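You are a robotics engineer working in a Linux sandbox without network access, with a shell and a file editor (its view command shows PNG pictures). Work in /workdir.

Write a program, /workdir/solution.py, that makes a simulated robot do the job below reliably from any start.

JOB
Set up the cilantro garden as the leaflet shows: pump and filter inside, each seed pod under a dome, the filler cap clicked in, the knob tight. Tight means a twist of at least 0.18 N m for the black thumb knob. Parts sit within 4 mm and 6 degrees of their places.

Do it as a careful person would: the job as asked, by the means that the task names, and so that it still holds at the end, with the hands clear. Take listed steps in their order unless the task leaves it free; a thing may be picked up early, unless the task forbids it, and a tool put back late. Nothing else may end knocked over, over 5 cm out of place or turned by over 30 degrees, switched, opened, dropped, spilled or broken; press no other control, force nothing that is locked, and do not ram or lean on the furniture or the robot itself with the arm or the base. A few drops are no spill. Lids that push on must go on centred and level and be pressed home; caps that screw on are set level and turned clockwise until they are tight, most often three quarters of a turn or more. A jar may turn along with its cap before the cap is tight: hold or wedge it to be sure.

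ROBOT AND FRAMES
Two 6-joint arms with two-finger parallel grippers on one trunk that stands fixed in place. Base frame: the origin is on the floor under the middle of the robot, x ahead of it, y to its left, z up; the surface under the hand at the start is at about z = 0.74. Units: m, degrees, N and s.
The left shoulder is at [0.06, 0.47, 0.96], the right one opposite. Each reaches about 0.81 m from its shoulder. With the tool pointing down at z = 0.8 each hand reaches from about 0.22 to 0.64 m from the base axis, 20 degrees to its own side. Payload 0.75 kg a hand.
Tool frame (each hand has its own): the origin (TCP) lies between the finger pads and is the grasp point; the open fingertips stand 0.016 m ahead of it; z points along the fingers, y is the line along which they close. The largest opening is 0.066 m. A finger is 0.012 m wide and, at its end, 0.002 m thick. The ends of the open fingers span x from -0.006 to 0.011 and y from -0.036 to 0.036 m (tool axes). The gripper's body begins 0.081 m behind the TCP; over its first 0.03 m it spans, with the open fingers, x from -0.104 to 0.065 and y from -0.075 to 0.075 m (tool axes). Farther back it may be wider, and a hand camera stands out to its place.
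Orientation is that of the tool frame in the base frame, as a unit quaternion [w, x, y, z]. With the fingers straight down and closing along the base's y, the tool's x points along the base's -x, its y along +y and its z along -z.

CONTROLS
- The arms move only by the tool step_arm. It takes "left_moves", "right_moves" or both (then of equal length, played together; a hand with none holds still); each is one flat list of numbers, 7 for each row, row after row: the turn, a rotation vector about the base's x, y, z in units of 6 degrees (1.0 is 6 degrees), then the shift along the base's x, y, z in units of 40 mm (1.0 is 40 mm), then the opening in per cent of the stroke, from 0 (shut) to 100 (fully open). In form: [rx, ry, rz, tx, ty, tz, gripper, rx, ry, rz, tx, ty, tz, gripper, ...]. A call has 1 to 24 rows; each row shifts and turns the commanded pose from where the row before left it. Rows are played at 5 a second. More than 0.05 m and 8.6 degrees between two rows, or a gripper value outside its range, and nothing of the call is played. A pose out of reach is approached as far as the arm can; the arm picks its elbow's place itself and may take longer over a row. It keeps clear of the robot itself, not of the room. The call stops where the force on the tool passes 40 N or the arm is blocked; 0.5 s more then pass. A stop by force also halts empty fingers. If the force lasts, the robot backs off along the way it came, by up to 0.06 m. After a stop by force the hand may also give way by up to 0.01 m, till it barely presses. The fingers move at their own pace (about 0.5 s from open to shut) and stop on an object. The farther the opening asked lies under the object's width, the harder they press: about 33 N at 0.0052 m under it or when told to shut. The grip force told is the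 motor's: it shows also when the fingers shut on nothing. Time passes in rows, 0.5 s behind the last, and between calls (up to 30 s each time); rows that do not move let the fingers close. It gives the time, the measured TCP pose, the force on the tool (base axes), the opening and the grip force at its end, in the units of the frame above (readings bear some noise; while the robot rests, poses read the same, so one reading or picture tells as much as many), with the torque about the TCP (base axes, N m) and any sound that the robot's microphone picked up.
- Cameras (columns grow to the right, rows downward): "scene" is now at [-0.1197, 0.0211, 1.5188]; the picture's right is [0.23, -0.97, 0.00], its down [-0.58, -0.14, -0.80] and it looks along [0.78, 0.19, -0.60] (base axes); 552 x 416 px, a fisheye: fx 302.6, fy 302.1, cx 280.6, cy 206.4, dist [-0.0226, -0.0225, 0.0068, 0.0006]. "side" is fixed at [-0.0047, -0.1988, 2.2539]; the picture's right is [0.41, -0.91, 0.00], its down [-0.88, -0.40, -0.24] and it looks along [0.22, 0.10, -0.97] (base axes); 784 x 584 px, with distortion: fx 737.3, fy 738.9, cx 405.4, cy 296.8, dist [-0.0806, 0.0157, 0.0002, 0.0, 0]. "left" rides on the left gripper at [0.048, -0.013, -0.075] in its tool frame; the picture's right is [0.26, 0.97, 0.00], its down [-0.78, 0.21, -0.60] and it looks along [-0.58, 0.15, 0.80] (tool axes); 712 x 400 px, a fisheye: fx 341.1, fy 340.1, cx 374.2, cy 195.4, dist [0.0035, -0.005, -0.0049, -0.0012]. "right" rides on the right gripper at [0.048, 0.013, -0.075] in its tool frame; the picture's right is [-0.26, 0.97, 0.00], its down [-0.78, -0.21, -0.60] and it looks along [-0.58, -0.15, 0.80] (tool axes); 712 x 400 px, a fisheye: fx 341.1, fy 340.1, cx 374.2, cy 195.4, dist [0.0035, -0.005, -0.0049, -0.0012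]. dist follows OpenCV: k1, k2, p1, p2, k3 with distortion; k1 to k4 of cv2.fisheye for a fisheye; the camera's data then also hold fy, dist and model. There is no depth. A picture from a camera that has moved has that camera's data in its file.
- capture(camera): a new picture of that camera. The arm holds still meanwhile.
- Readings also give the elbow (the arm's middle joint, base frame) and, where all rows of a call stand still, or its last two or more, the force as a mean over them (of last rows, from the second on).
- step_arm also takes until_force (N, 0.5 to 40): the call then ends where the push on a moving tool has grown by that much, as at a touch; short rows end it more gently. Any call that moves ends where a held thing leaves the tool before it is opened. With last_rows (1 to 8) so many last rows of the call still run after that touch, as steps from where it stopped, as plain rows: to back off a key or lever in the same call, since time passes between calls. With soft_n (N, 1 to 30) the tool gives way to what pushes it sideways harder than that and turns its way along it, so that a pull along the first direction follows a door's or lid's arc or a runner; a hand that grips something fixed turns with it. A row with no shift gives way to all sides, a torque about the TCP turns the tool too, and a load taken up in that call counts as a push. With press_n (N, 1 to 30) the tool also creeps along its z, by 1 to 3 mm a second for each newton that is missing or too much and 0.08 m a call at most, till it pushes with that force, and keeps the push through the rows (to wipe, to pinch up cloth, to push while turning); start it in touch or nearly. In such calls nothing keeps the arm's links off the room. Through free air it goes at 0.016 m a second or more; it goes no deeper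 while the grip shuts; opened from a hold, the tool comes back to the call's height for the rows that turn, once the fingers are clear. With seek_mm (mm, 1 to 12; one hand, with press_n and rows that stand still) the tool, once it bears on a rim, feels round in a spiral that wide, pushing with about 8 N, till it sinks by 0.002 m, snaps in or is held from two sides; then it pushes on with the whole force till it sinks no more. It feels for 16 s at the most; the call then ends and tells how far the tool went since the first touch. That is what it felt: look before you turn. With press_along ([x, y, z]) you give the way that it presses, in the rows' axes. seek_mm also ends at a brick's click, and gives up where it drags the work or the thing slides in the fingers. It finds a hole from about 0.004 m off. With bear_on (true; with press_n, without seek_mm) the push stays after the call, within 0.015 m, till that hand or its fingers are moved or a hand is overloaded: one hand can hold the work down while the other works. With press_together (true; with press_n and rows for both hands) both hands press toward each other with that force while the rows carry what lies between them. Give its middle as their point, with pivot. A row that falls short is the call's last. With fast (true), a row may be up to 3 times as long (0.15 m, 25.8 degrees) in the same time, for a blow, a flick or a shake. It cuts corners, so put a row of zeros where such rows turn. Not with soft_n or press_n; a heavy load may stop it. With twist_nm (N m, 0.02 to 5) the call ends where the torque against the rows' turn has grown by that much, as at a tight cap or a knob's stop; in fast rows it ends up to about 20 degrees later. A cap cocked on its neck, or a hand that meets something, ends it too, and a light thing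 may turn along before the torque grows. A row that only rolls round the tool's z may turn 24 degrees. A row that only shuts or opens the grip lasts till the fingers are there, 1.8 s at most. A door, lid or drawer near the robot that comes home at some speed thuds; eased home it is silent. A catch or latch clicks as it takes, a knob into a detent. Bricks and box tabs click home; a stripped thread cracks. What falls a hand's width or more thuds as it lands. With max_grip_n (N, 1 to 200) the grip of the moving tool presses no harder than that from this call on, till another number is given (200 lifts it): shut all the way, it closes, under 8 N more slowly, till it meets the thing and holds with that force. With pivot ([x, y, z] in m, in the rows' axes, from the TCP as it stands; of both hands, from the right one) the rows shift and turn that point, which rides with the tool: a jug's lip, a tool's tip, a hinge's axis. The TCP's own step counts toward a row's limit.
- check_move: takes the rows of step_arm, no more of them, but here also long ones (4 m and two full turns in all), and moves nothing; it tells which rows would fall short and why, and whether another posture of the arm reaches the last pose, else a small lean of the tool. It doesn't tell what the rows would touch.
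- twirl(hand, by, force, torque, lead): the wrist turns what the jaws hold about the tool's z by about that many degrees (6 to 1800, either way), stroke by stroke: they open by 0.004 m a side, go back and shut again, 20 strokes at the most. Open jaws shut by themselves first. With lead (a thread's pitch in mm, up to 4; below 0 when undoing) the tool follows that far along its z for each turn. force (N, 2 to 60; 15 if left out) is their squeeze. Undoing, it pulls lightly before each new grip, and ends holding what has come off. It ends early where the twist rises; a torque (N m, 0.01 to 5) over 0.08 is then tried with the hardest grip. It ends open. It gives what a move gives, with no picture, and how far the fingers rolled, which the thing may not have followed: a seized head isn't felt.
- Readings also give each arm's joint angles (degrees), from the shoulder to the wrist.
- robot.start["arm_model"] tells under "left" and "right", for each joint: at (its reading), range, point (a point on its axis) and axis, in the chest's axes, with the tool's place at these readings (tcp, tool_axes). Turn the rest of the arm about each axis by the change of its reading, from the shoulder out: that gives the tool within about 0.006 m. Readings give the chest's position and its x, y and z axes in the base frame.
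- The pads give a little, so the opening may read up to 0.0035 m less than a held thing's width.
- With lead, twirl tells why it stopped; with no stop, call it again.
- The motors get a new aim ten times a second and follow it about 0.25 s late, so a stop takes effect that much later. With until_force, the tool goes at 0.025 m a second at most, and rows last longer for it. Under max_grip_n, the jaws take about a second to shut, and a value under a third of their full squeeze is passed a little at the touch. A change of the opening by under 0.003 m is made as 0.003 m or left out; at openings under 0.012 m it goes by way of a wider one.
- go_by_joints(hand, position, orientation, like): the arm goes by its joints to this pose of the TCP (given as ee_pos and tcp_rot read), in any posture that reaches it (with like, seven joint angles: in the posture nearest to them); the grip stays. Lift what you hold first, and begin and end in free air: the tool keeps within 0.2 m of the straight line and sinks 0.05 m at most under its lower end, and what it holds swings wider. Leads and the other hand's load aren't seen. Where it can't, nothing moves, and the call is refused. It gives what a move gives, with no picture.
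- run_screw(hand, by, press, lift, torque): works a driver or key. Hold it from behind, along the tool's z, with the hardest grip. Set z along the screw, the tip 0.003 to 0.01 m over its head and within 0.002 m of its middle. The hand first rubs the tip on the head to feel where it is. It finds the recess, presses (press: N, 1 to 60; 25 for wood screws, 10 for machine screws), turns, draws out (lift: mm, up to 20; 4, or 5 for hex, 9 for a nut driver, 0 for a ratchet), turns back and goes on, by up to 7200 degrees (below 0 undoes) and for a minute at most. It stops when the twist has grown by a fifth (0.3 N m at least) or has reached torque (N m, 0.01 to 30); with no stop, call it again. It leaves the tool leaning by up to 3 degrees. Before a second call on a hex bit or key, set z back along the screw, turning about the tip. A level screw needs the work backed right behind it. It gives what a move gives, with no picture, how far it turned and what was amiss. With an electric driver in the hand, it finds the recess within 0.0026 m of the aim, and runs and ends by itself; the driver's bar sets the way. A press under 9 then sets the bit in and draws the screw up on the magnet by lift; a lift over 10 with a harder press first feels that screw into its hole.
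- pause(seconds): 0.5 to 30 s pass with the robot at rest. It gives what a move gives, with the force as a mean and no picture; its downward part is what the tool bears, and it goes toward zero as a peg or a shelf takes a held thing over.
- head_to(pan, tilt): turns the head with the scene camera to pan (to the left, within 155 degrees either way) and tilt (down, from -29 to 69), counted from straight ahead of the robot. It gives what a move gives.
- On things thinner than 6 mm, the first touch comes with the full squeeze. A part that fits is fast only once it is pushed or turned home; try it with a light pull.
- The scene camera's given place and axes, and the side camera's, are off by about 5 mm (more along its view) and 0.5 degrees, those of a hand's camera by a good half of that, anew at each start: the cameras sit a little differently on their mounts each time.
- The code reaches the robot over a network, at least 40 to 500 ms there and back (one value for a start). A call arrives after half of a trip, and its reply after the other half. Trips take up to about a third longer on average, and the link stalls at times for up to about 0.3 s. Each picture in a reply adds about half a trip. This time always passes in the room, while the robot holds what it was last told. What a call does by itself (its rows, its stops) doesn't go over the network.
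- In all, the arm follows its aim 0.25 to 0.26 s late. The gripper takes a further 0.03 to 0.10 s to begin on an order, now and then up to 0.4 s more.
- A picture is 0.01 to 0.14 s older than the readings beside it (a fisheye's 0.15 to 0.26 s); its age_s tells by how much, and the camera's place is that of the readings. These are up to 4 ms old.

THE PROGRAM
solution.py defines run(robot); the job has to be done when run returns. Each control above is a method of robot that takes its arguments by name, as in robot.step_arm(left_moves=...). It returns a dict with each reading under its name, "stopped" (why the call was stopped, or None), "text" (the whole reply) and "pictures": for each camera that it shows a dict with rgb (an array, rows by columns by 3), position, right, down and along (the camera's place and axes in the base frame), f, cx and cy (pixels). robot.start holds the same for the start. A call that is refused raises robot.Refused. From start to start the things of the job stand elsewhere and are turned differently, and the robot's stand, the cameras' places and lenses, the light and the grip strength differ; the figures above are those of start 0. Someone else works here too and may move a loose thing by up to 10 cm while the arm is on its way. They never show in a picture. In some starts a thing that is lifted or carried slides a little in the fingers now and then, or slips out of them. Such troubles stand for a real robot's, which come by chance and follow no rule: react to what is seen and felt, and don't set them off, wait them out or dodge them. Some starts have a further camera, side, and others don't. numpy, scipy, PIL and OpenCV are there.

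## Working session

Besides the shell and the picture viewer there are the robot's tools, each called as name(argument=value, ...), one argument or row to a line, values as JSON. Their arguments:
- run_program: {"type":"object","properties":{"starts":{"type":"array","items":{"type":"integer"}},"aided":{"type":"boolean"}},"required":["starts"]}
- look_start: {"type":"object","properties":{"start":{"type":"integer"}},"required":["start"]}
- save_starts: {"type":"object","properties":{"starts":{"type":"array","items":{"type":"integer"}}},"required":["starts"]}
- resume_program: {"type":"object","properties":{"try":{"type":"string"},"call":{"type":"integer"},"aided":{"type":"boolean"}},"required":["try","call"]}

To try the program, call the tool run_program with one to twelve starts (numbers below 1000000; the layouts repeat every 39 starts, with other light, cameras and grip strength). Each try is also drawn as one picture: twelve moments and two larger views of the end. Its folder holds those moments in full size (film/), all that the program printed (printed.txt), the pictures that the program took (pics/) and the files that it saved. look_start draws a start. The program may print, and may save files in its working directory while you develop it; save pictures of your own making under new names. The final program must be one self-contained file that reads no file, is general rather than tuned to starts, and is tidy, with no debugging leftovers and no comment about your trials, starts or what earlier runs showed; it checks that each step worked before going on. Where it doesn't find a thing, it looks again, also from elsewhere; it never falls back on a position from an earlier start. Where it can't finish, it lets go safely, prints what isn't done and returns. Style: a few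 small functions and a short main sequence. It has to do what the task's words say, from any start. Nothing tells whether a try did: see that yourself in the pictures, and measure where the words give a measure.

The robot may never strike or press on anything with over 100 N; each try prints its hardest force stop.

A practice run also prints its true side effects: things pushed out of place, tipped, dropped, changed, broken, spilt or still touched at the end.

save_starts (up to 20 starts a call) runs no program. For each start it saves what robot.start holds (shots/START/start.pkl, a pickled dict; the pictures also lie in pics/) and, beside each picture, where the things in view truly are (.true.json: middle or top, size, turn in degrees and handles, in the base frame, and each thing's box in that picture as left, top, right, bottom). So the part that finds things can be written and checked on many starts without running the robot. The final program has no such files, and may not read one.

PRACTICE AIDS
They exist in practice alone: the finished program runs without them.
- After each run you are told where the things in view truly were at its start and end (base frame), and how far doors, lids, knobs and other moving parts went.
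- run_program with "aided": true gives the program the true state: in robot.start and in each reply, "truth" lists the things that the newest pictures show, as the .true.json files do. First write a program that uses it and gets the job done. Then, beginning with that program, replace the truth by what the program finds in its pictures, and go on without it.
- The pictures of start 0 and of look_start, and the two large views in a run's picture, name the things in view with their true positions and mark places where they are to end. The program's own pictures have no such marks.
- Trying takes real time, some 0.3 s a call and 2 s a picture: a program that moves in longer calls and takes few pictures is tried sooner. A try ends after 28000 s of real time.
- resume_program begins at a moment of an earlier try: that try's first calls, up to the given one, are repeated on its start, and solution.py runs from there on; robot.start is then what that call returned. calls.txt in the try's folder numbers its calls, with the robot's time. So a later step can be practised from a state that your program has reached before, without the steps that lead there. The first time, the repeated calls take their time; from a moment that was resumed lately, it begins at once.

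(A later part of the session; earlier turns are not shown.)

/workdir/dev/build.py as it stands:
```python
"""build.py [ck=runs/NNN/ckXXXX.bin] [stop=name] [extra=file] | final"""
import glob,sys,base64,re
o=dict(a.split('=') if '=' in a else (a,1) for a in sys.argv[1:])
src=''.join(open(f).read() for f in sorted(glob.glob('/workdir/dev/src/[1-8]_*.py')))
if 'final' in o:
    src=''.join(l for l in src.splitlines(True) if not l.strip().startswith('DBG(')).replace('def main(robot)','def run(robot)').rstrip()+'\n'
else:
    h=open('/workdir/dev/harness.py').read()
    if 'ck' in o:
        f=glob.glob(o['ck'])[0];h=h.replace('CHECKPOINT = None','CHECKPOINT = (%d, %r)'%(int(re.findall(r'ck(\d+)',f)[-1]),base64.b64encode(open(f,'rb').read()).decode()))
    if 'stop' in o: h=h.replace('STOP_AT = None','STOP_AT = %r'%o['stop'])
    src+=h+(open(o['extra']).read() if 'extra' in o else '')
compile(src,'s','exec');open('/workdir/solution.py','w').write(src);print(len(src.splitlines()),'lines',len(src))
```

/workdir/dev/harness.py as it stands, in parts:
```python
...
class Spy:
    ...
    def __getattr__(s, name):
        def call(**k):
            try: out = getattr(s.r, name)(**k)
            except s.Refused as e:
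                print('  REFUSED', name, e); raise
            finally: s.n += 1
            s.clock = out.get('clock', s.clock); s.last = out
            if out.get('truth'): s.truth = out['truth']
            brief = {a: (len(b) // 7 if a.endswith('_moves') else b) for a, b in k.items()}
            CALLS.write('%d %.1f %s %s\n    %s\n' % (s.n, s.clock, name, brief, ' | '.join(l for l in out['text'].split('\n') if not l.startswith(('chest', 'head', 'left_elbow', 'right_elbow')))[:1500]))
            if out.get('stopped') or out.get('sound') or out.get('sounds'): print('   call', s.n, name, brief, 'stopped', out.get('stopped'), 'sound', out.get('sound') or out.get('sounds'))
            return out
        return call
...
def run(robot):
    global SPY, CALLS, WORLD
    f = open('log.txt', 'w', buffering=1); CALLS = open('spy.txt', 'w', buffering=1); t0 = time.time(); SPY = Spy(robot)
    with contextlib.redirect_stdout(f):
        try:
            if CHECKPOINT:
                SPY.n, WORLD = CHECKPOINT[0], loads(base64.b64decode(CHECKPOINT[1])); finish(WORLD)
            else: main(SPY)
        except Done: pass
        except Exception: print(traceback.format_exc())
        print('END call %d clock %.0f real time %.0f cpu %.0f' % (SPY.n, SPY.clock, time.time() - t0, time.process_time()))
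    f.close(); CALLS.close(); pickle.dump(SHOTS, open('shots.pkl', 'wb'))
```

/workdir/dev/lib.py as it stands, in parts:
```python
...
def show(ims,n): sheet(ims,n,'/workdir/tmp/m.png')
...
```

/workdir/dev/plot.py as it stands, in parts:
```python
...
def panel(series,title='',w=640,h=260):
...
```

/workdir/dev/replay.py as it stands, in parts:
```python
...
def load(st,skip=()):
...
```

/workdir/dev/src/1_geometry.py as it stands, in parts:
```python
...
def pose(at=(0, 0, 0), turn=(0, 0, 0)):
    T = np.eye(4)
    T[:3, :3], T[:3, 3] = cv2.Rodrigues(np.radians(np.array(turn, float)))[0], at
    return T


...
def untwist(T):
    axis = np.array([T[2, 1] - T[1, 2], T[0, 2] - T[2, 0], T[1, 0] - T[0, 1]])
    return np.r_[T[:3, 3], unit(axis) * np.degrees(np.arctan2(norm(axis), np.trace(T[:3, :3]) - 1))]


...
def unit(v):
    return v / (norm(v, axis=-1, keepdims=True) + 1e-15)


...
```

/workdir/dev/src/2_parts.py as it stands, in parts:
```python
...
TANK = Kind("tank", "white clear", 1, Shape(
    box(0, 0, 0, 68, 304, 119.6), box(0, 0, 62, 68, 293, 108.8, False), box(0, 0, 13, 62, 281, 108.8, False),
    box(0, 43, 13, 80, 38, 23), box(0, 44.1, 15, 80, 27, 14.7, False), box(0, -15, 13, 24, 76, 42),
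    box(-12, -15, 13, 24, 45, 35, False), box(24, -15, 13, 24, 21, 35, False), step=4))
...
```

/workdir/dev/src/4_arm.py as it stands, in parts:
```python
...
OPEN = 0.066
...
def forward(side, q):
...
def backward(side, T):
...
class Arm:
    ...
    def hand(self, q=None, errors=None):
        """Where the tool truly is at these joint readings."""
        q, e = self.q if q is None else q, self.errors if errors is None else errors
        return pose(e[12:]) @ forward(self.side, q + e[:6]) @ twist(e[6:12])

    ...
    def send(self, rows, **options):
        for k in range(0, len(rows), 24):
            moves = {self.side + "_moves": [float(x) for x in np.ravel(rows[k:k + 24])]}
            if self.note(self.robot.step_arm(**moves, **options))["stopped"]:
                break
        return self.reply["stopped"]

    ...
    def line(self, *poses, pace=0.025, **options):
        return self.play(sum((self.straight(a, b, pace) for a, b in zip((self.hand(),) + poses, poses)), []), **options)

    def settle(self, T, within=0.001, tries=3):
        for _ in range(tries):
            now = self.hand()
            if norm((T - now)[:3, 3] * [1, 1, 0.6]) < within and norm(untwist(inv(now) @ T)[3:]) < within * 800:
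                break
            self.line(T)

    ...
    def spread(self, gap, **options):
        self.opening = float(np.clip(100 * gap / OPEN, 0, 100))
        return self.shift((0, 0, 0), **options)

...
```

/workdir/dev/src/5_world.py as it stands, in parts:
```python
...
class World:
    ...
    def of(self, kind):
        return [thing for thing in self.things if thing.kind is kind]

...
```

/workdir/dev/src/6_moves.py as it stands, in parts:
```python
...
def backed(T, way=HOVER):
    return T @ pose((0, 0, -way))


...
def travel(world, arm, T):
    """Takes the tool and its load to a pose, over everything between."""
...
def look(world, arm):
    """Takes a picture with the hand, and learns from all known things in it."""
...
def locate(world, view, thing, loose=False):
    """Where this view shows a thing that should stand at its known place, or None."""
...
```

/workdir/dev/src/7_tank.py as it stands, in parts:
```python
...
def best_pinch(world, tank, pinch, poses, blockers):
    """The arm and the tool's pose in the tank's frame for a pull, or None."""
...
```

```bash
cd /workdir/runs; sed -n '1,/def main/p' 005*/solution.py | head -90; cd ../dev; . ~/.env; python - <<'EOF'
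import pickle
L=pickle.load(open('/workdir/runs/005_start0/log.pkl','rb'));print(len(L),L[5])
EOF
```

```text
import numpy as np, pickle, io, contextlib, traceback
from scipy.spatial.transform import Rotation as Rot
np.set_printoptions(precision=4, suppress=True, linewidth=160)
def quat(q): return Rot.from_quat([q[1],q[2],q[3],q[0]]).as_matrix()
def rv(v): return Rot.from_rotvec(np.radians(v)).as_matrix()
def rvof(R): return np.degrees(Rot.from_matrix(R).as_rotvec())
def Rz(a): return rv([0,0,a])
def Ry(a): return rv([0,a,0])
def Rx(a): return rv([a,0,0])
def down(yaw=0,pitch=0,roll=0): return Rz(yaw)@Ry(180-pitch)@Rz(roll)
SH={'left':np.array([.06,.47,.96]),'right':np.array([.06,-.47,.96])}
UP=np.array([.0595,0,.3]);FORE=.3;HAND=.2
def fk(side,q):
    A=Rz(q[0]);B=A@Ry(q[1]+q[2]);R=B@Rz(q[3])@Ry(q[4])@Rz(q[5])
    return SH[side]+A@Ry(q[1])@UP+B[:,2]*FORE+R[:,2]*HAND,R
def ik(side,p,R):
    w=p-R[:,2]*HAND-SH[side];th=np.degrees(np.arctan2(w[1],w[0]));r=np.hypot(w[0],w[1]);d=np.linalg.norm(w);u=np.linalg.norm(UP)
    c=(d*d-u*u-FORE**2)/(2*u*FORE)
    if abs(c)>1: return None
    b=np.arccos(c);a=np.arctan2(r,w[2])-np.arctan2(FORE*np.sin(b),u+FORE*np.cos(b));o=np.arctan2(UP[0],UP[2])
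    s,e=np.degrees(a-o),np.degrees(b+o)
    M=(Rz(th)@Ry(s+e)).T@R
    return np.array([th,s,e,*np.degrees([np.arctan2(M[1,2],M[0,2]),np.arccos(np.clip(M[2,2],-1,1)),np.arctan2(M[2,1],-M[2,0])])])
CAM={'left':(np.array([.048,-.013,-.075]),np.array([[.26,.97,0],[-.78,.21,-.6],[-.58,.15,.8]])),
     'right':(np.array([.048,.013,-.075]),np.array([[-.26,.97,0],[-.78,-.21,-.6],[-.58,-.15,.8]]))}
LOG=[]
def radial(side,p): d=np.array(p)-SH[side]; return np.degrees(np.arctan2(d[1],d[0]))
class Arm:
    def __init__(s,robot,side):
        s.robot=robot;s.side=side;s.grip=100.;s.take(robot.start);s.cp=s.p.copy();s.cR=s.R.copy()
    def take(s,r):
        s.r=r;s.p=np.array(r[s.side+'_ee_pos']);s.R=quat(r[s.side+'_tcp_rot']);s.f=np.array(r[s.side+'_force']);s.gap=r[s.side+'_finger_gap'];s.q=ik(s.side,s.p,s.R)
    def poses(s,poses,**k):
        rows=[]
        for p,R in poses:
            rows.append([*(rvof(R@s.cR.T)/6),*((p-s.cp)/.04),s.grip]);s.cp,s.cR=p,R
        for i in range(0,len(rows),24):
            r=s.robot.step_arm(**{s.side+'_moves':[float(x) for x in np.ravel(rows[i:i+24])]},**k);s.take(r)
        LOG.append(dict(side=s.side,cp=s.cp,cR=s.cR,r={k:v for k,v in r.items() if k not in('pictures',)}))
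        return r
    def go(s,p,R=None,step=.04,hold=0,**k):
        p=np.array(p,float);p0,R0=s.cp,s.cR
        if R is None:R=R0
        d=p-p0;w=rvof(R@R0.T)
        n=int(max(1,np.ceil(np.linalg.norm(d)/step),np.ceil(np.linalg.norm(w)/8)))
        r=s.poses([(p0+d*t,rv(w*t)@R0) for t in np.arange(1,n+1)/n]+[(p,R)]*hold,**k)
        print(s.side,'t',r['clock'],'to',p,'err mm',((s.p-p)*1e3).round(1),'rot',rvof(s.R@R.T).round(1),'F',s.f,s.gap,r['stopped'])
        return r
    def snap(s,tag=''):
        s.robot.pause(seconds=.5)
        r=s.robot.capture(camera=s.side); LOG.append(dict(side=s.side,pic=r['pictures'][s.side],p=s.p,R=s.R,gap=s.gap,tag=tag,truth=r.get('truth')))
        return r['pictures'][s.side]
def run(robot):
    f=open('log.txt','w')
    with contextlib.redirect_stdout(f):
        try: main(robot)
        except Exception: print(traceback.format_exc())
    f.close(); pickle.dump(LOG,open('log.pkl','wb'))
def main(robot):
242 {'side': 'left', 'cp': array([0.46111735, 0.11208259, 0.88      ]), 'cR': array([[-7.58557905e-01,  6.19093949e-01,  2.03254978e-01],
       [ 5.97998835e-01,  7.85316931e-01, -1.60233305e-01],
       [-2.58819045e-01, -1.73902898e-17, -9.65925826e-01]]), 'r': {'stopped': None, 'text': "clock: 6.4\nleft_ee_pos: [0.4573, 0.1124, 0.8824]\nleft_tcp_rot: [0.119, 0.327, 0.936, -0.053]\nleft_force: [1.1, -1.7, 1.1]\nleft_torque: [0.07, 0.02, 0.02]\nleft_finger_gap: 0.066\nleft_grip_force: 0.0\nleft_joint angles: [41.8, 30.8, 0.0, 81.1, 0.5, 53.3, 3.0]\nleft_elbow: [0.2131, 0.3331, 1.187]\nright_ee_pos: [0.3119, -0.1674, 1.0961]\nright_tcp_rot: [-0.007, -0.001, 1.0, -0.007]\nright_force: [-0.2, -0.9, -1.0]\nright_torque: [-0.03, -0.01, 0.0]\nright_finger_gap: 0.066\nright_grip_force: 0.0\nright_joint angles: [50.2, 8.1, 0.0, 72.9, 0.1,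 100.2, 50.0]\nright_elbow: [0.1248, -0.3921, 1.2492]\nleft joints allow a turn about the tool's z of: [170.0, -170.0]\nchest position: [0.0001, -0.0002, 0.9599]\nchest axes: [[1.0, 0.0, 0.0], [0.0, 1.0, 0.0], [0.0, 0.0, 1.0]]\nhead pan, tilt: [13.6, 36.9]", 'clock': 6.4, 'left_ee_pos': [0.4573, 0.1124, 0.8824], 'left_tcp_rot': [0.119, 0.327, 0.936, -0.053], 'left_force': [1.1, -1.7, 1.1], 'left_torque': [0.07, 0.02, 0.02], 'left_finger_gap': 0.066, 'left_grip_force': 0.0, 'left_joint angles': [41.8, 30.8, 0.0, 81.1, 0.5, 53.3, 3.0], 'left_elbow': [0.2131, 0.3331, 1.187], 'right_ee_pos': [0.3119, -0.1674, 1.0961], 'right_tcp_rot': [-0.007, -0.001, 1.0, -0.007], 'right_force': [-0.2, -0.9, -1.0], 'right_torque': [-0.03, -0.01, 0.0], 'right_finger_gap': 0.066, 'right_grip_force': 0.0, 'right_joint angles': [50.2, 8.1, 0.0, 72.9, 0.1, 100.2, 50.0], 'right_elbow': [0.1248, -0.3921, 1.2492], "left joints allow a turn about the tool's z of": [170.0, -170.0], 'chest position': [0.0001, -0.0002, 0.9599], 'chest axes': [[1.0, 0.0, 0.0], [0.0, 1.0, 0.0], [0.0, 0.0, 1.0]], 'head pan, tilt': [13.6, 36.9], 'truth': [{'name': 'garden tank', 'centre': [0.665, 0.004, 0.78], 'size': [0.304, 0.12, 0.08], 'yaw': -180.0, 'tilt': 0, 'foot_top_z': [0.74, 0.82]}, {'name': 'water pump', 'centre': [0.346, 0.507, 0.762], 'size': [0.044, 0.034, 0.044], 'yaw': 147.0, 'tilt': 0, 'foot_top_z': [0.74, 0.784]}, {'name': 'blue filter', 'centre': [0.366, 0.145, 0.759], 'size': [0.02, 0.034, 0.038], 'yaw': -172.0, 'tilt': 0, 'foot_top_z': [0.74, 0.778]}, {'name': 'green deck', 'centre': [0.276, 0.041, 0.755], 'size': [0.291, 0.107, 0.03], 'yaw': -87.0, 'tilt': 0, 'foot_top_z': [0.74, 0.77]}, {'name': 'net basket', 'centre': [0.563, -0.118, 0.762], 'size': [0.041, 0.041, 0.044], 'yaw': -110.0, 'tilt': 0, 'foot_top_z':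 [0.74, 0.784]}, {'name': 'cilantro seed pod', 'centre': [0.37, -0.42, 0.764], 'size': [0.026, 0.026, 0.048], 'yaw': 2.0, 'tilt': 0, 'foot_top_z': [0.74, 0.788]}, {'name': 'clear dome', 'centre': [0.415, -0.107, 0.759], 'size': [0.049, 0.049, 0.038], 'yaw': 64.0, 'tilt': 0, 'foot_top_z': [0.74, 0.778]}, {'name': 'net basket', 'centre': [0.603, -0.268, 0.762], 'size': [0.041, 0.041, 0.044], 'yaw': -125.0, 'tilt': 0, 'foot_top_z': [0.74, 0.784]}, {'name': 'cilantro seed pod', 'centre': [0.584, -0.423, 0.764], 'size': [0.026, 0.026, 0.048], 'yaw': -41.0, 'tilt': 0, 'foot_top_z': [0.74, 0.788]}, {'name': 'clear dome', 'centre': [0.408, -0.254, 0.759], 'size': [0.049, 0.049, 0.038], 'yaw': -40.0, 'tilt': 0, 'foot_top_z': [0.74, 0.778]}, {'name': 'net basket', 'centre': [0.479, -0.395, 0.762], 'size': [0.041, 0.041, 0.044], 'yaw': -3.0, 'tilt': 0, 'foot_top_z': [0.74, 0.784]}, {'name': 'cilantro seed pod', 'centre': [0.473, -0.329, 0.764], 'size': [0.026, 0.026, 0.048], 'yaw': -31.0, 'tilt': 0, 'foot_top_z': [0.74, 0.788]}, {'name': 'clear dome', 'centre': [0.26, -0.254, 0.759], 'size': [0.049, 0.049, 0.038], 'yaw': 86.0, 'tilt': 0, 'foot_top_z': [0.74, 0.778]}, {'name': 'net basket', 'centre': [0.524, -0.191, 0.762], 'size': [0.041, 0.041, 0.044], 'yaw': -57.0, 'tilt': 0, 'foot_top_z': [0.74, 0.784]}, {'name': 'cilantro seed pod', 'centre': [0.486, -0.127, 0.764], 'size': [0.026, 0.026, 0.048], 'yaw': -118.0, 'tilt': 0, 'foot_top_z': [0.74, 0.788]}, {'name': 'clear dome', 'centre': [0.324, -0.158, 0.759], 'size': [0.049, 0.049, 0.038], 'yaw': -176.0, 'tilt': 0, 'foot_top_z': [0.74, 0.778]}]}}
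```

```bash
cd /workdir/dev; . ~/.env; cat > a.py <<'EOF'
from lib import *
def jac(side,q):
    T=forward(side,q);out=[]
    for d in np.eye(6)*1e-3:
        U=forward(side,q+d);out.append(np.r_[(U-T)[:3,3],np.radians(untwist(U@inv(T))[3:])]/np.radians(1e-3))
    return np.array(out).T
L=[l for l in pickle.load(open('/workdir/runs/005_start0/log.pkl','rb')) if 'cp' in l]
D=[];Tq=[]
for l in L:
    r=l['r'];w,*ax=r['left_tcp_rot'];q=backward('left',pose(r['left_ee_pos'],unit(np.array(ax))*2*np.degrees(np.arctan2(norm(ax),w))))
    A=np.eye(4);A[:3,:3]=l['cR'];A[:3,3]=l['cp'];D.append(backward('left',A)-q);Tq.append(jac('left',q).T@np.r_[r['left_force'],r['left_torque']])
D,Tq=np.array(D),np.array(Tq)
show([panel([(D[:121,j],Tq[:121,j],1),(D[121:,j],Tq[121:,j],1)],'j%d'%j,500,300) for j in range(6)],3)
for j in range(6): print(j,[np.polyfit(np.radians(D[s,j]),Tq[s,j],1) for s in (slice(0,121),slice(121,None))])
EOF
python a.py
```

```text
0 [array([-17.4484,  -0.1458]), array([-12.7102,  -0.2044])]
1 [array([-36.2843,   0.1748]), array([-20.5336,   0.5262])]
2 [array([-116.1863,   -1.6613]), array([-112.7507,   -1.1789])]
3 [array([-1.8328,  0.0469]), array([-8.5561,  0.2339])]
4 [array([-47.9354,  -0.0418]), array([-27.0105,  -0.4688])]
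5 [array([-3.5963, -0.0888]), array([-2.3987, -0.095 ])]
```

View /workdir/tmp/m.png

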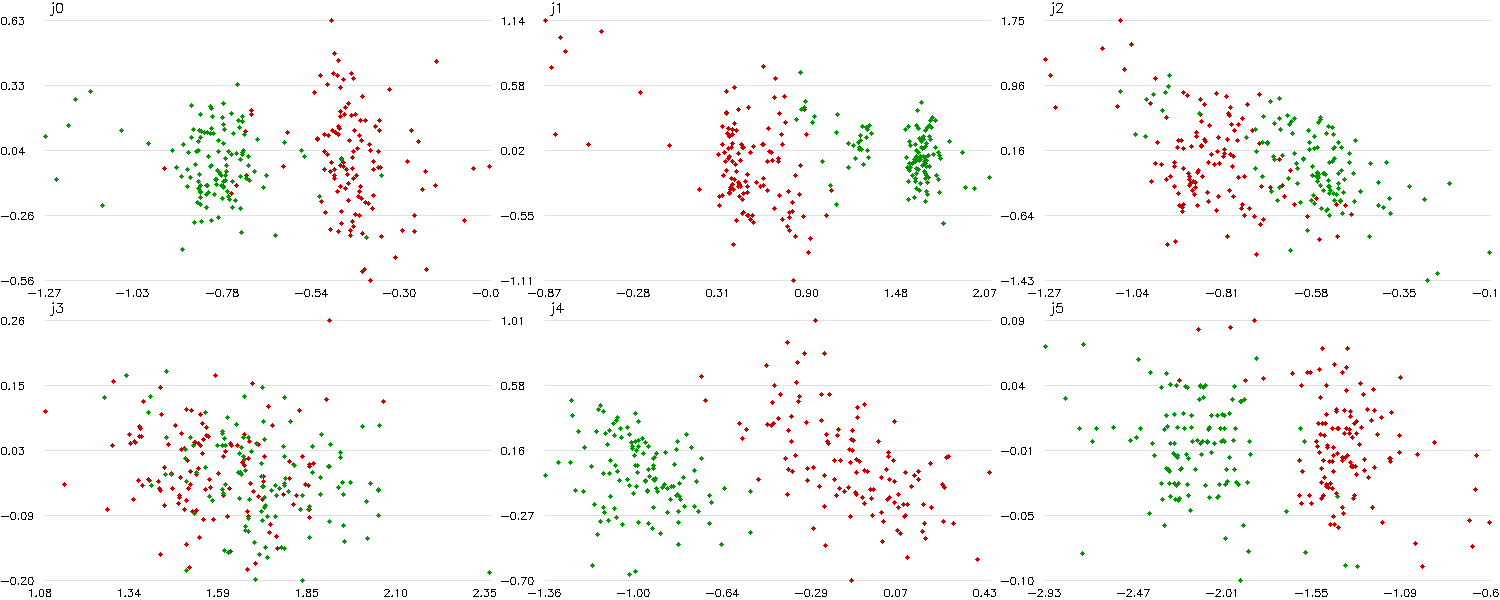

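```bash
cd /workdir/dev; . ~/.env; python - <<'EOF'
p='harness.py';s=open(p).read()
s=s.replace("""            try: out = getattr(s.r, name)(**k)""","""            t0 = time.time()
            try: out = getattr(s.r, name)(**k)""")
s=s.replace("""CALLS.write('%d %.1f %s %s\\n    %s\\n' % (s.n, s.clock, name""","""CALLS.write('%d %.1f real %.1f %s %s\\n    %s\\n' % (s.n, s.clock, time.time() - t0, name""")
open(p,'w').write(s)
EOF
cat > x.py <<'EOF'
def finish(world):
    out=[]
    tank=world.of(TANK)[0]
    for arm,pinch in zip(world.arms,((-0.055-0.0571j,0),(0.1+0.0571j,0))):
        _,tool=best_pinch(type('W',(),dict(arms=[arm],clearance=world.clearance)),tank,pinch,[tank.pose]*3,[])
        arm.opening=100
        travel(world, arm, backed(tank.pose @ tool, 0.07))
        seen = locate(world, look(world, arm), tank)
        for g in (80,60,40,30):
            arm.spread(g/100*OPEN);print(g,arm.gap)
        arm.spread(.026)
        arm.line(backed(seen @ tool, 0.045));arm.line(seen @ tool, pace=0.012);arm.settle(seen @ tool, 0.002, 2)
        arm.spread(0, max_grip_n=200)
        q0=arm.q.copy();aim=forward(arm.side,q0)
        def go(d):
            nonlocal aim
            new=forward(arm.side,q0+d);row=[*untwist(new @ inv(aim))[3:] / 12, *(new - aim)[:3, 3] / 0.08, 0];aim=new
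            arm.send([row]*2+[[0]*7]*4);r=arm.reply
            out.append((arm.side,q0+d,arm.q.copy(),arm.force,r[arm.side+'_torque'],r['text']))
        for j,amp in enumerate((1.2,2.5,2,4,3,5)):
            for v in (1,.5,-.5,-1,0): go(np.eye(6)[j]*amp*v)
        arm.spread(0.026);arm.line(backed(arm.hand(), 0.06), pace=0.015)
    pickle.dump(out,open('k.pkl','wb'))
EOF
python build.py ck=../runs/014*/ck0082.bin extra=x.py
```

```text
1379 lines 307100
```

resume_program(
  try="014_start47",
  call=82,
  aided=true,
)

```text
start 47: the program ran to its end; ended at 238 s after 52 calls; force stops 0; side effects: herb deck is still touched; picture: runs/015_start47/film.png
truly, at the start (base frame, m): garden tank middle [0.45, 0.036, 0.78], turned -92.0 degrees; water pump middle [0.324, 0.259, 0.762], turned -94.0 degrees; blue filter middle [0.524, 0.471, 0.759], turned -43.0 degrees; green deck middle [0.3, 0.023, 0.755], turned -88.0 degrees; net basket middle [0.554, -0.217, 0.762], turned 62.0 degrees; cilantro seed pod middle [0.624, 0.131, 0.764], turned 65.0 degrees; clear dome middle [0.455, -0.228, 0.759], turned -26.0 degrees; net basket middle [0.581, 0.024, 0.762], turned -76.0 degrees; cilantro seed pod middle [0.511, -0.346, 0.764], turned -161.0 degrees; clear dome middle [0.356, -0.252, 0.759], turned -73.0 degrees; net basket middle [0.575, -0.321, 0.762], turned 167.0 degrees; cilantro seed pod middle [0.551, -0.396, 0.764], turned -12.0 degrees; clear dome middle [0.63, -0.135, 0.759], turned 38.0 degrees; net basket middle [0.538, -0.452, 0.762], turned 15.0 degrees; cilantro seed pod middle [0.345, -0.329, 0.764], turned -112.0 degrees; clear dome middle [0.277, -0.304, 0.759], turned 145.0 degrees
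truly, at the end (base frame, m): garden tank middle [0.258, -0.023, 0.78], turned -83.0 degrees; water pump middle [0.324, 0.259, 0.762], turned -94.0 degrees; blue filter middle [0.524, 0.471, 0.759], turned -43.0 degrees; green deck middle [0.116, 0.0, 0.848], turned -90.0 degrees; net basket middle [0.554, -0.217, 0.762], turned 62.0 degrees; cilantro seed pod middle [0.624, 0.131, 0.764], turned 65.0 degrees; clear dome middle [0.455, -0.228, 0.759], turned -26.0 degrees; net basket middle [0.581, 0.024, 0.762], turned -76.0 degrees; cilantro seed pod middle [0.511, -0.346, 0.764], turned -161.0 degrees; clear dome middle [0.356, -0.252, 0.759], turned -73.0 degrees; net basket middle [0.575, -0.321, 0.762], turned 167.0 degrees; cilantro seed pod middle [0.551, -0.396, 0.764], turned -12.0 degrees; clear dome middle [0.63, -0.135, 0.759], turned 38.0 degrees; net basket middle [0.538, -0.452, 0.762], turned 15.0 degrees; cilantro seed pod middle [0.345, -0.329, 0.764], turned -112.0 degrees; clear dome middle [0.277, -0.304, 0.759], turned 145.0 degrees
```

```bash
cd /workdir/dev; . ~/.env; cat ../runs/015*/log.txt; grep -v '^    ' ../runs/015*/spy.txt | head -30 | cut -c1-100; python - <<'EOF'
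s=open('a.py').read().split('L=[')[0]+'''
L=pickle.load(open(glob.glob('/workdir/runs/015*/k.pkl')[0],'rb'))
D=np.array([l[1]-l[2] for l in L]);Tq=np.array([jac(l[0],l[2]).T@np.r_[l[3],l[4]] for l in L])
print(np.c_[D,[l[3] for l in L]].round(2))
show([panel([(D[:30,j],Tq[:30,j],1)],'j%d'%j,500,300) for j in range(6)],3)
for j in range(6): print(j,[np.polyfit(np.radians(D[s,j]),Tq[s,j],1) for s in (slice(0,30),)])
'''
open('a.py','w').write(s)
EOF
python a.py
```

```text
  85   153 locate  tank share 0.83 [-0.5 0.3 0.4 | -0.0 0.2 -0.0]
80 0.0529
60 0.04
40 0.0266
30 0.0198
 129   231 locate  tank share 0.15 [-0.8 0.2 0.0 | 0.0 0.0 -0.3]
80 0.0529
60 0.04
40 0.0259
30 0.0202
Traceback (most recent call last):
  File "solution.py", line 1351, in run
    SPY.n, WORLD = CHECKPOINT[0], loads(base64.b64decode(CHECKPOINT[1])); finish(WORLD)
                                                                          ~~~~~~^^^^^^^
  File "solution.py", line 1368, in finish
    arm.line(backed(seen @ tool, 0.045));arm.line(seen @ tool, pace=0.012);arm.settle(seen @ tool, 0.002, 2)
                    ~~~~~^~~~~~
ValueError: matmul: Input operand 0 does not have enough dimensions (has 0, gufunc core with signature (n?,k),(k,m?)->(n?,m?) requires 1)

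END call 134 clock 238 real time 275 cpu 2
83 152.3 real 11.5 step_arm {'left_moves': 14}
84 153.4 real 3.6 pause {'seconds': 0.5}
85 153.4 real 2.2 capture {'camera': 'left'}
86 155.5 real 5.0 step_arm {'left_moves': 1}
87 156.5 real 3.0 step_arm {'left_moves': 1}
88 157.6 real 3.9 step_arm {'left_moves': 1}
89 158.7 real 3.1 step_arm {'left_moves': 1}
90 159.8 real 3.1 step_arm {'left_moves': 1}
91 160.7 real 2.4 step_arm {'left_moves': 1}
92 162.4 real 5.7 step_arm {'left_moves': 5}
93 163.5 real 4.1 step_arm {'left_moves': 1, 'max_grip_n': 200}
94 165.4 real 7.7 step_arm {'left_moves': 6}
95 167.3 real 7.2 step_arm {'left_moves': 6}
96 169.2 real 5.3 step_arm {'left_moves': 6}
97 171.0 real 5.8 step_arm {'left_moves': 6}
98 172.9 real 7.0 step_arm {'left_moves': 6}
99 174.8 real 7.6 step_arm {'left_moves': 6}
100 176.7 real 7.3 step_arm {'left_moves': 6}
101 178.5 real 5.9 step_arm {'left_moves': 6}
102 180.4 real 6.2 step_arm {'left_moves': 6}
103 182.3 real 6.6 step_arm {'left_moves': 6}
104 184.2 real 5.3 step_arm {'left_moves': 6}
105 186.1 real 6.7 step_arm {'left_moves': 6}
106 188.0 real 6.8 step_arm {'left_moves': 6}
107 189.9 real 7.3 step_arm {'left_moves': 6}
108 191.8 real 7.2 step_arm {'left_moves': 6}
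109 193.7 real 6.9 step_arm {'left_moves': 6}
110 195.6 real 4.9 step_arm {'left_moves': 6}
111 197.5 real 5.3 step_arm {'left_moves': 6}
112 199.4 real 5.5 step_arm {'left_moves': 6}Traceback (most recent call last):
  File "/workdir/dev/a.py", line 8, in <module>
    L=pickle.load(open(glob.glob('/workdir/runs/015*/k.pkl')[0],'rb'))
                       ~~~~~~~~~~~~~~~~~~~~~~~~~~~~~~~~~~~~~^^^
IndexError: list index out of range
```

```bash
cd /workdir/dev; . ~/.env; cat >> lib.py <<'EOF'

def spied(run):
    import ast
    L=open(glob.glob(f'/workdir/runs/{run}*/spy.txt')[0]).read().split('\n');out={}
    for a,b in zip(L[::2],L[1::2]):
        d={'head':a,'text':b}
        for part in b.strip().split(' | '):
            k,_,v=part.partition(': ')
            try: d[k]=ast.literal_eval(v)
            except Exception: pass
        out[int(a.split()[0])]=d
    return out
def q_of(r,side):
    w,*ax=r[side+'_tcp_rot'];return backward(side,pose(r[side+'_ee_pos'],unit(np.array(ax))*2*np.degrees(np.arctan2(norm(ax),w))))
def jac(side,q):
    T=forward(side,q);out=[]
    for d in np.eye(6)*1e-3:
        U=forward(side,q+d);out.append(np.r_[(U-T)[:3,3],np.radians(untwist(U@inv(T))[3:])]/np.radians(1e-3))
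    return np.array(out).T
EOF
cat > a.py <<'EOF'
from lib import *
S=spied('015');q0=q_of(S[93],'left');D=[];Tq=[];n=94
for j,amp in enumerate((1.2,2.5,2,4,3,5)):
    for v in (1,.5,-.5,-1,0):
        r=S[n];n+=1;q=q_of(r,'left');D.append(q0+np.eye(6)[j]*amp*v-q);Tq.append(jac('left',q).T@np.r_[r['left_mean force'],r['left_torque']])
        print(D[-1].round(2),(q-q0).round(1),r['left_mean force'],r['left_ee_pos'])
D,Tq=np.array(D),np.array(Tq)
show([panel([(D[:30,j],Tq[:30,j],1)],'j%d'%j,400,240) for j in range(6)],3)
for j in range(6): print(j,[np.polyfit(np.radians(D[s,j]),Tq[s,j],1) for s in (slice(0,30),)])
print(S[123]['left_ee_pos'],S[124]['left_ee_pos'])
EOF
python a.py
```

```text
[ 1.09 -0.02  0.03  0.32 -0.05 -0.15] [ 0.1  0.  -0.  -0.3  0.   0.1] [-1.8, -1.06, 5.91] [0.2715, 0.0803, 0.7922]
[ 0.51  0.11 -0.21  0.23  0.28 -0.07] [ 0.1 -0.1  0.2 -0.2 -0.3  0.1] [0.07, -4.15, 6.74] [0.2715, 0.0804, 0.7922]
[-0.68  0.13 -0.24  0.23  0.3  -0.22] [ 0.1 -0.1  0.2 -0.2 -0.3  0.2] [2.57, -0.67, 5.07] [0.2714, 0.0805, 0.7922]
[-1.27  0.14 -0.26  0.23  0.3  -0.21] [ 0.1 -0.1  0.3 -0.2 -0.3  0.2] [3.21, 1.43, 3.96] [0.2713, 0.0805, 0.7922]
[-0.07  0.12 -0.22  0.23  0.28 -0.22] [ 0.1 -0.1  0.2 -0.2 -0.3  0.2] [1.54, -0.8, 3.74] [0.2714, 0.0804, 0.7922]
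[-0.01  2.3   0.37 -0.   -0.53 -0.01] [ 0.   0.2 -0.4  0.   0.5  0. ] [-2.06, 5.03, 22.67] [0.2716, 0.0803, 0.7922]
[-0.    1.06  0.36 -0.   -0.53  0.  ] [ 0.   0.2 -0.4  0.   0.5 -0. ] [0.32, 0.91, 16.66] [0.2715, 0.0803, 0.7922]
[ 0.01 -1.03 -0.43  0.    0.58  0.  ] [-0.  -0.2  0.4 -0.  -0.6 -0. ] [3.25, -6.09, -4.5] [0.2713, 0.0805, 0.7921]
[-0.07 -2.09 -0.58  0.46  0.54 -0.36] [ 0.1 -0.4  0.6 -0.5 -0.5  0.4] [3.73, -5.46, -8.82] [0.2705, 0.0807, 0.793]
[ 0.04  0.24 -0.46  0.23  0.4  -0.11] [-0.  -0.2  0.5 -0.2 -0.4  0.1] [0.43, -0.49, -0.66] [0.2702, 0.0807, 0.7922]
[ 0.07  0.46  1.13  0.1   0.92 -0.01] [-0.1 -0.5  0.9 -0.1 -0.9  0. ] [6.42, -11.32, 5.37] [0.2702, 0.0811, 0.7922]
[0.09 0.45 0.14 0.1  0.91 0.01] [-0.1 -0.5  0.9 -0.1 -0.9 -0. ] [3.33, -5.79, 3.09] [0.2701, 0.081, 0.7922]
[ 0.06  0.04 -1.09  0.23 -0.13 -0.09] [-0.1 -0.   0.1 -0.2  0.1  0.1] [-3.54, 6.63, 1.91] [0.2701, 0.0806, 0.7922]
[ 0.08 -0.42 -1.26  0.23 -0.86  0.04] [-0.1  0.4 -0.7 -0.2  0.9 -0. ] [-5.4, 9.07, 0.91] [0.2707, 0.079, 0.792]
[ 0.08 -0.15  0.24  0.19 -0.16  0.06] [-0.1  0.2 -0.2 -0.2  0.2 -0.1] [0.14, -1.89, 8.7] [0.2708, 0.0792, 0.792]
[ 0.83 -0.09  0.09  2.14  0.09  0.43] [-0.8  0.1 -0.1  1.9 -0.1 -0.4] [-3.59, -3.24, 8.13] [0.2707, 0.0792, 0.7918]
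[ 0.62 -0.05  0.01  0.73  0.17  0.51] [-0.6  0.  -0.   1.3 -0.2 -0.5] [-0.23, -3.64, 5.25] [0.2706, 0.0793, 0.7918]
[-0.28  0.01 -0.08 -0.86  0.26 -0.1 ] [ 0.3 -0.   0.1 -1.1 -0.3  0.1] [3.42, -0.47, 7.02] [0.2709, 0.0794, 0.792]
[-0.83  0.03 -0.17 -1.34  0.35 -0.28] [ 0.8 -0.   0.2 -2.7 -0.4  0.3] [4.62, 1.32, 5.85] [0.271, 0.0794, 0.792]
[ 0.01 -0.01 -0.08  0.37  0.31  0.03] [-0.   0.   0.1 -0.4 -0.3 -0. ] [0.08, -0.8, 5.02] [0.2708, 0.0793, 0.7918]
[ 0.11  0.04 -0.19 -0.11  1.3   0.12] [-0.1 -0.   0.2  0.1  1.7 -0.1] [1.71, -2.98, -0.27] [0.2675, 0.0862, 0.792]
[ 0.12  0.09 -0.28 -0.16 -0.05  0.07] [-0.1 -0.1  0.3  0.2  1.6 -0.1] [0.24, -1.19, 8.0] [0.2676, 0.0862, 0.792]
[ 0.09  0.46 -0.98 -0.03 -1.96 -0.06] [-0.1 -0.5  1.   0.   0.5  0.1] [-5.19, 11.56, 17.01] [0.2676, 0.086, 0.7919]
[ 0.1   0.37 -0.84  0.16 -2.85  0.16] [-0.1 -0.4  0.8 -0.2 -0.1 -0.2] [-7.14, 15.17, 16.93] [0.2685, 0.0833, 0.7917]
[ 0.08  0.4  -0.89  0.16  0.17  0.14] [-0.1 -0.4  0.9 -0.2 -0.2 -0.1] [-3.18, 6.24, 6.55] [0.2685, 0.0835, 0.7917]
[ 0.06  0.27 -0.65  0.31 -0.16  1.62] [-0.1 -0.3  0.7 -0.3  0.2  3.4] [-3.78, 4.21, 5.81] [0.2683, 0.0833, 0.7917]
[-0.    0.27 -0.67  0.47 -0.1   0.34] [ 0.  -0.3  0.7 -0.5  0.1  2.2] [-1.78, 4.42, 5.5] [0.2684, 0.0832, 0.7917]
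[ 0.18  0.25 -0.62 -0.05 -0.13 -1.23] [-0.2 -0.3  0.6  0.   0.1 -1.3] [-1.38, 3.92, 6.01] [0.2685, 0.0831, 0.7917]
[ 0.21  0.26 -0.66 -0.18 -0.01 -1.18] [-0.2 -0.3  0.7  0.2  0.  -3.8] [-0.5, 2.92, 6.59] [0.2687, 0.083, 0.7916]
[ 0.2   0.21 -0.56 -0.07 -0.15  0.49] [-0.2 -0.2  0.6  0.1  0.2 -0.5] [-0.93, 1.52, 5.92] [0.2685, 0.0829, 0.7916]
0 [array([-80.0375,   0.1365])]
1 [array([-167.5101,   -2.1096])]
2 [array([-225.6132,   -2.2184])]
3 [array([-43.8777,   0.1853])]
4 [array([-87.4545,   0.1977])]
5 [array([-25.1365,   0.0222])]
[0.2685, 0.0829, 0.7916] [0.2692, 0.0817, 0.7916]
```

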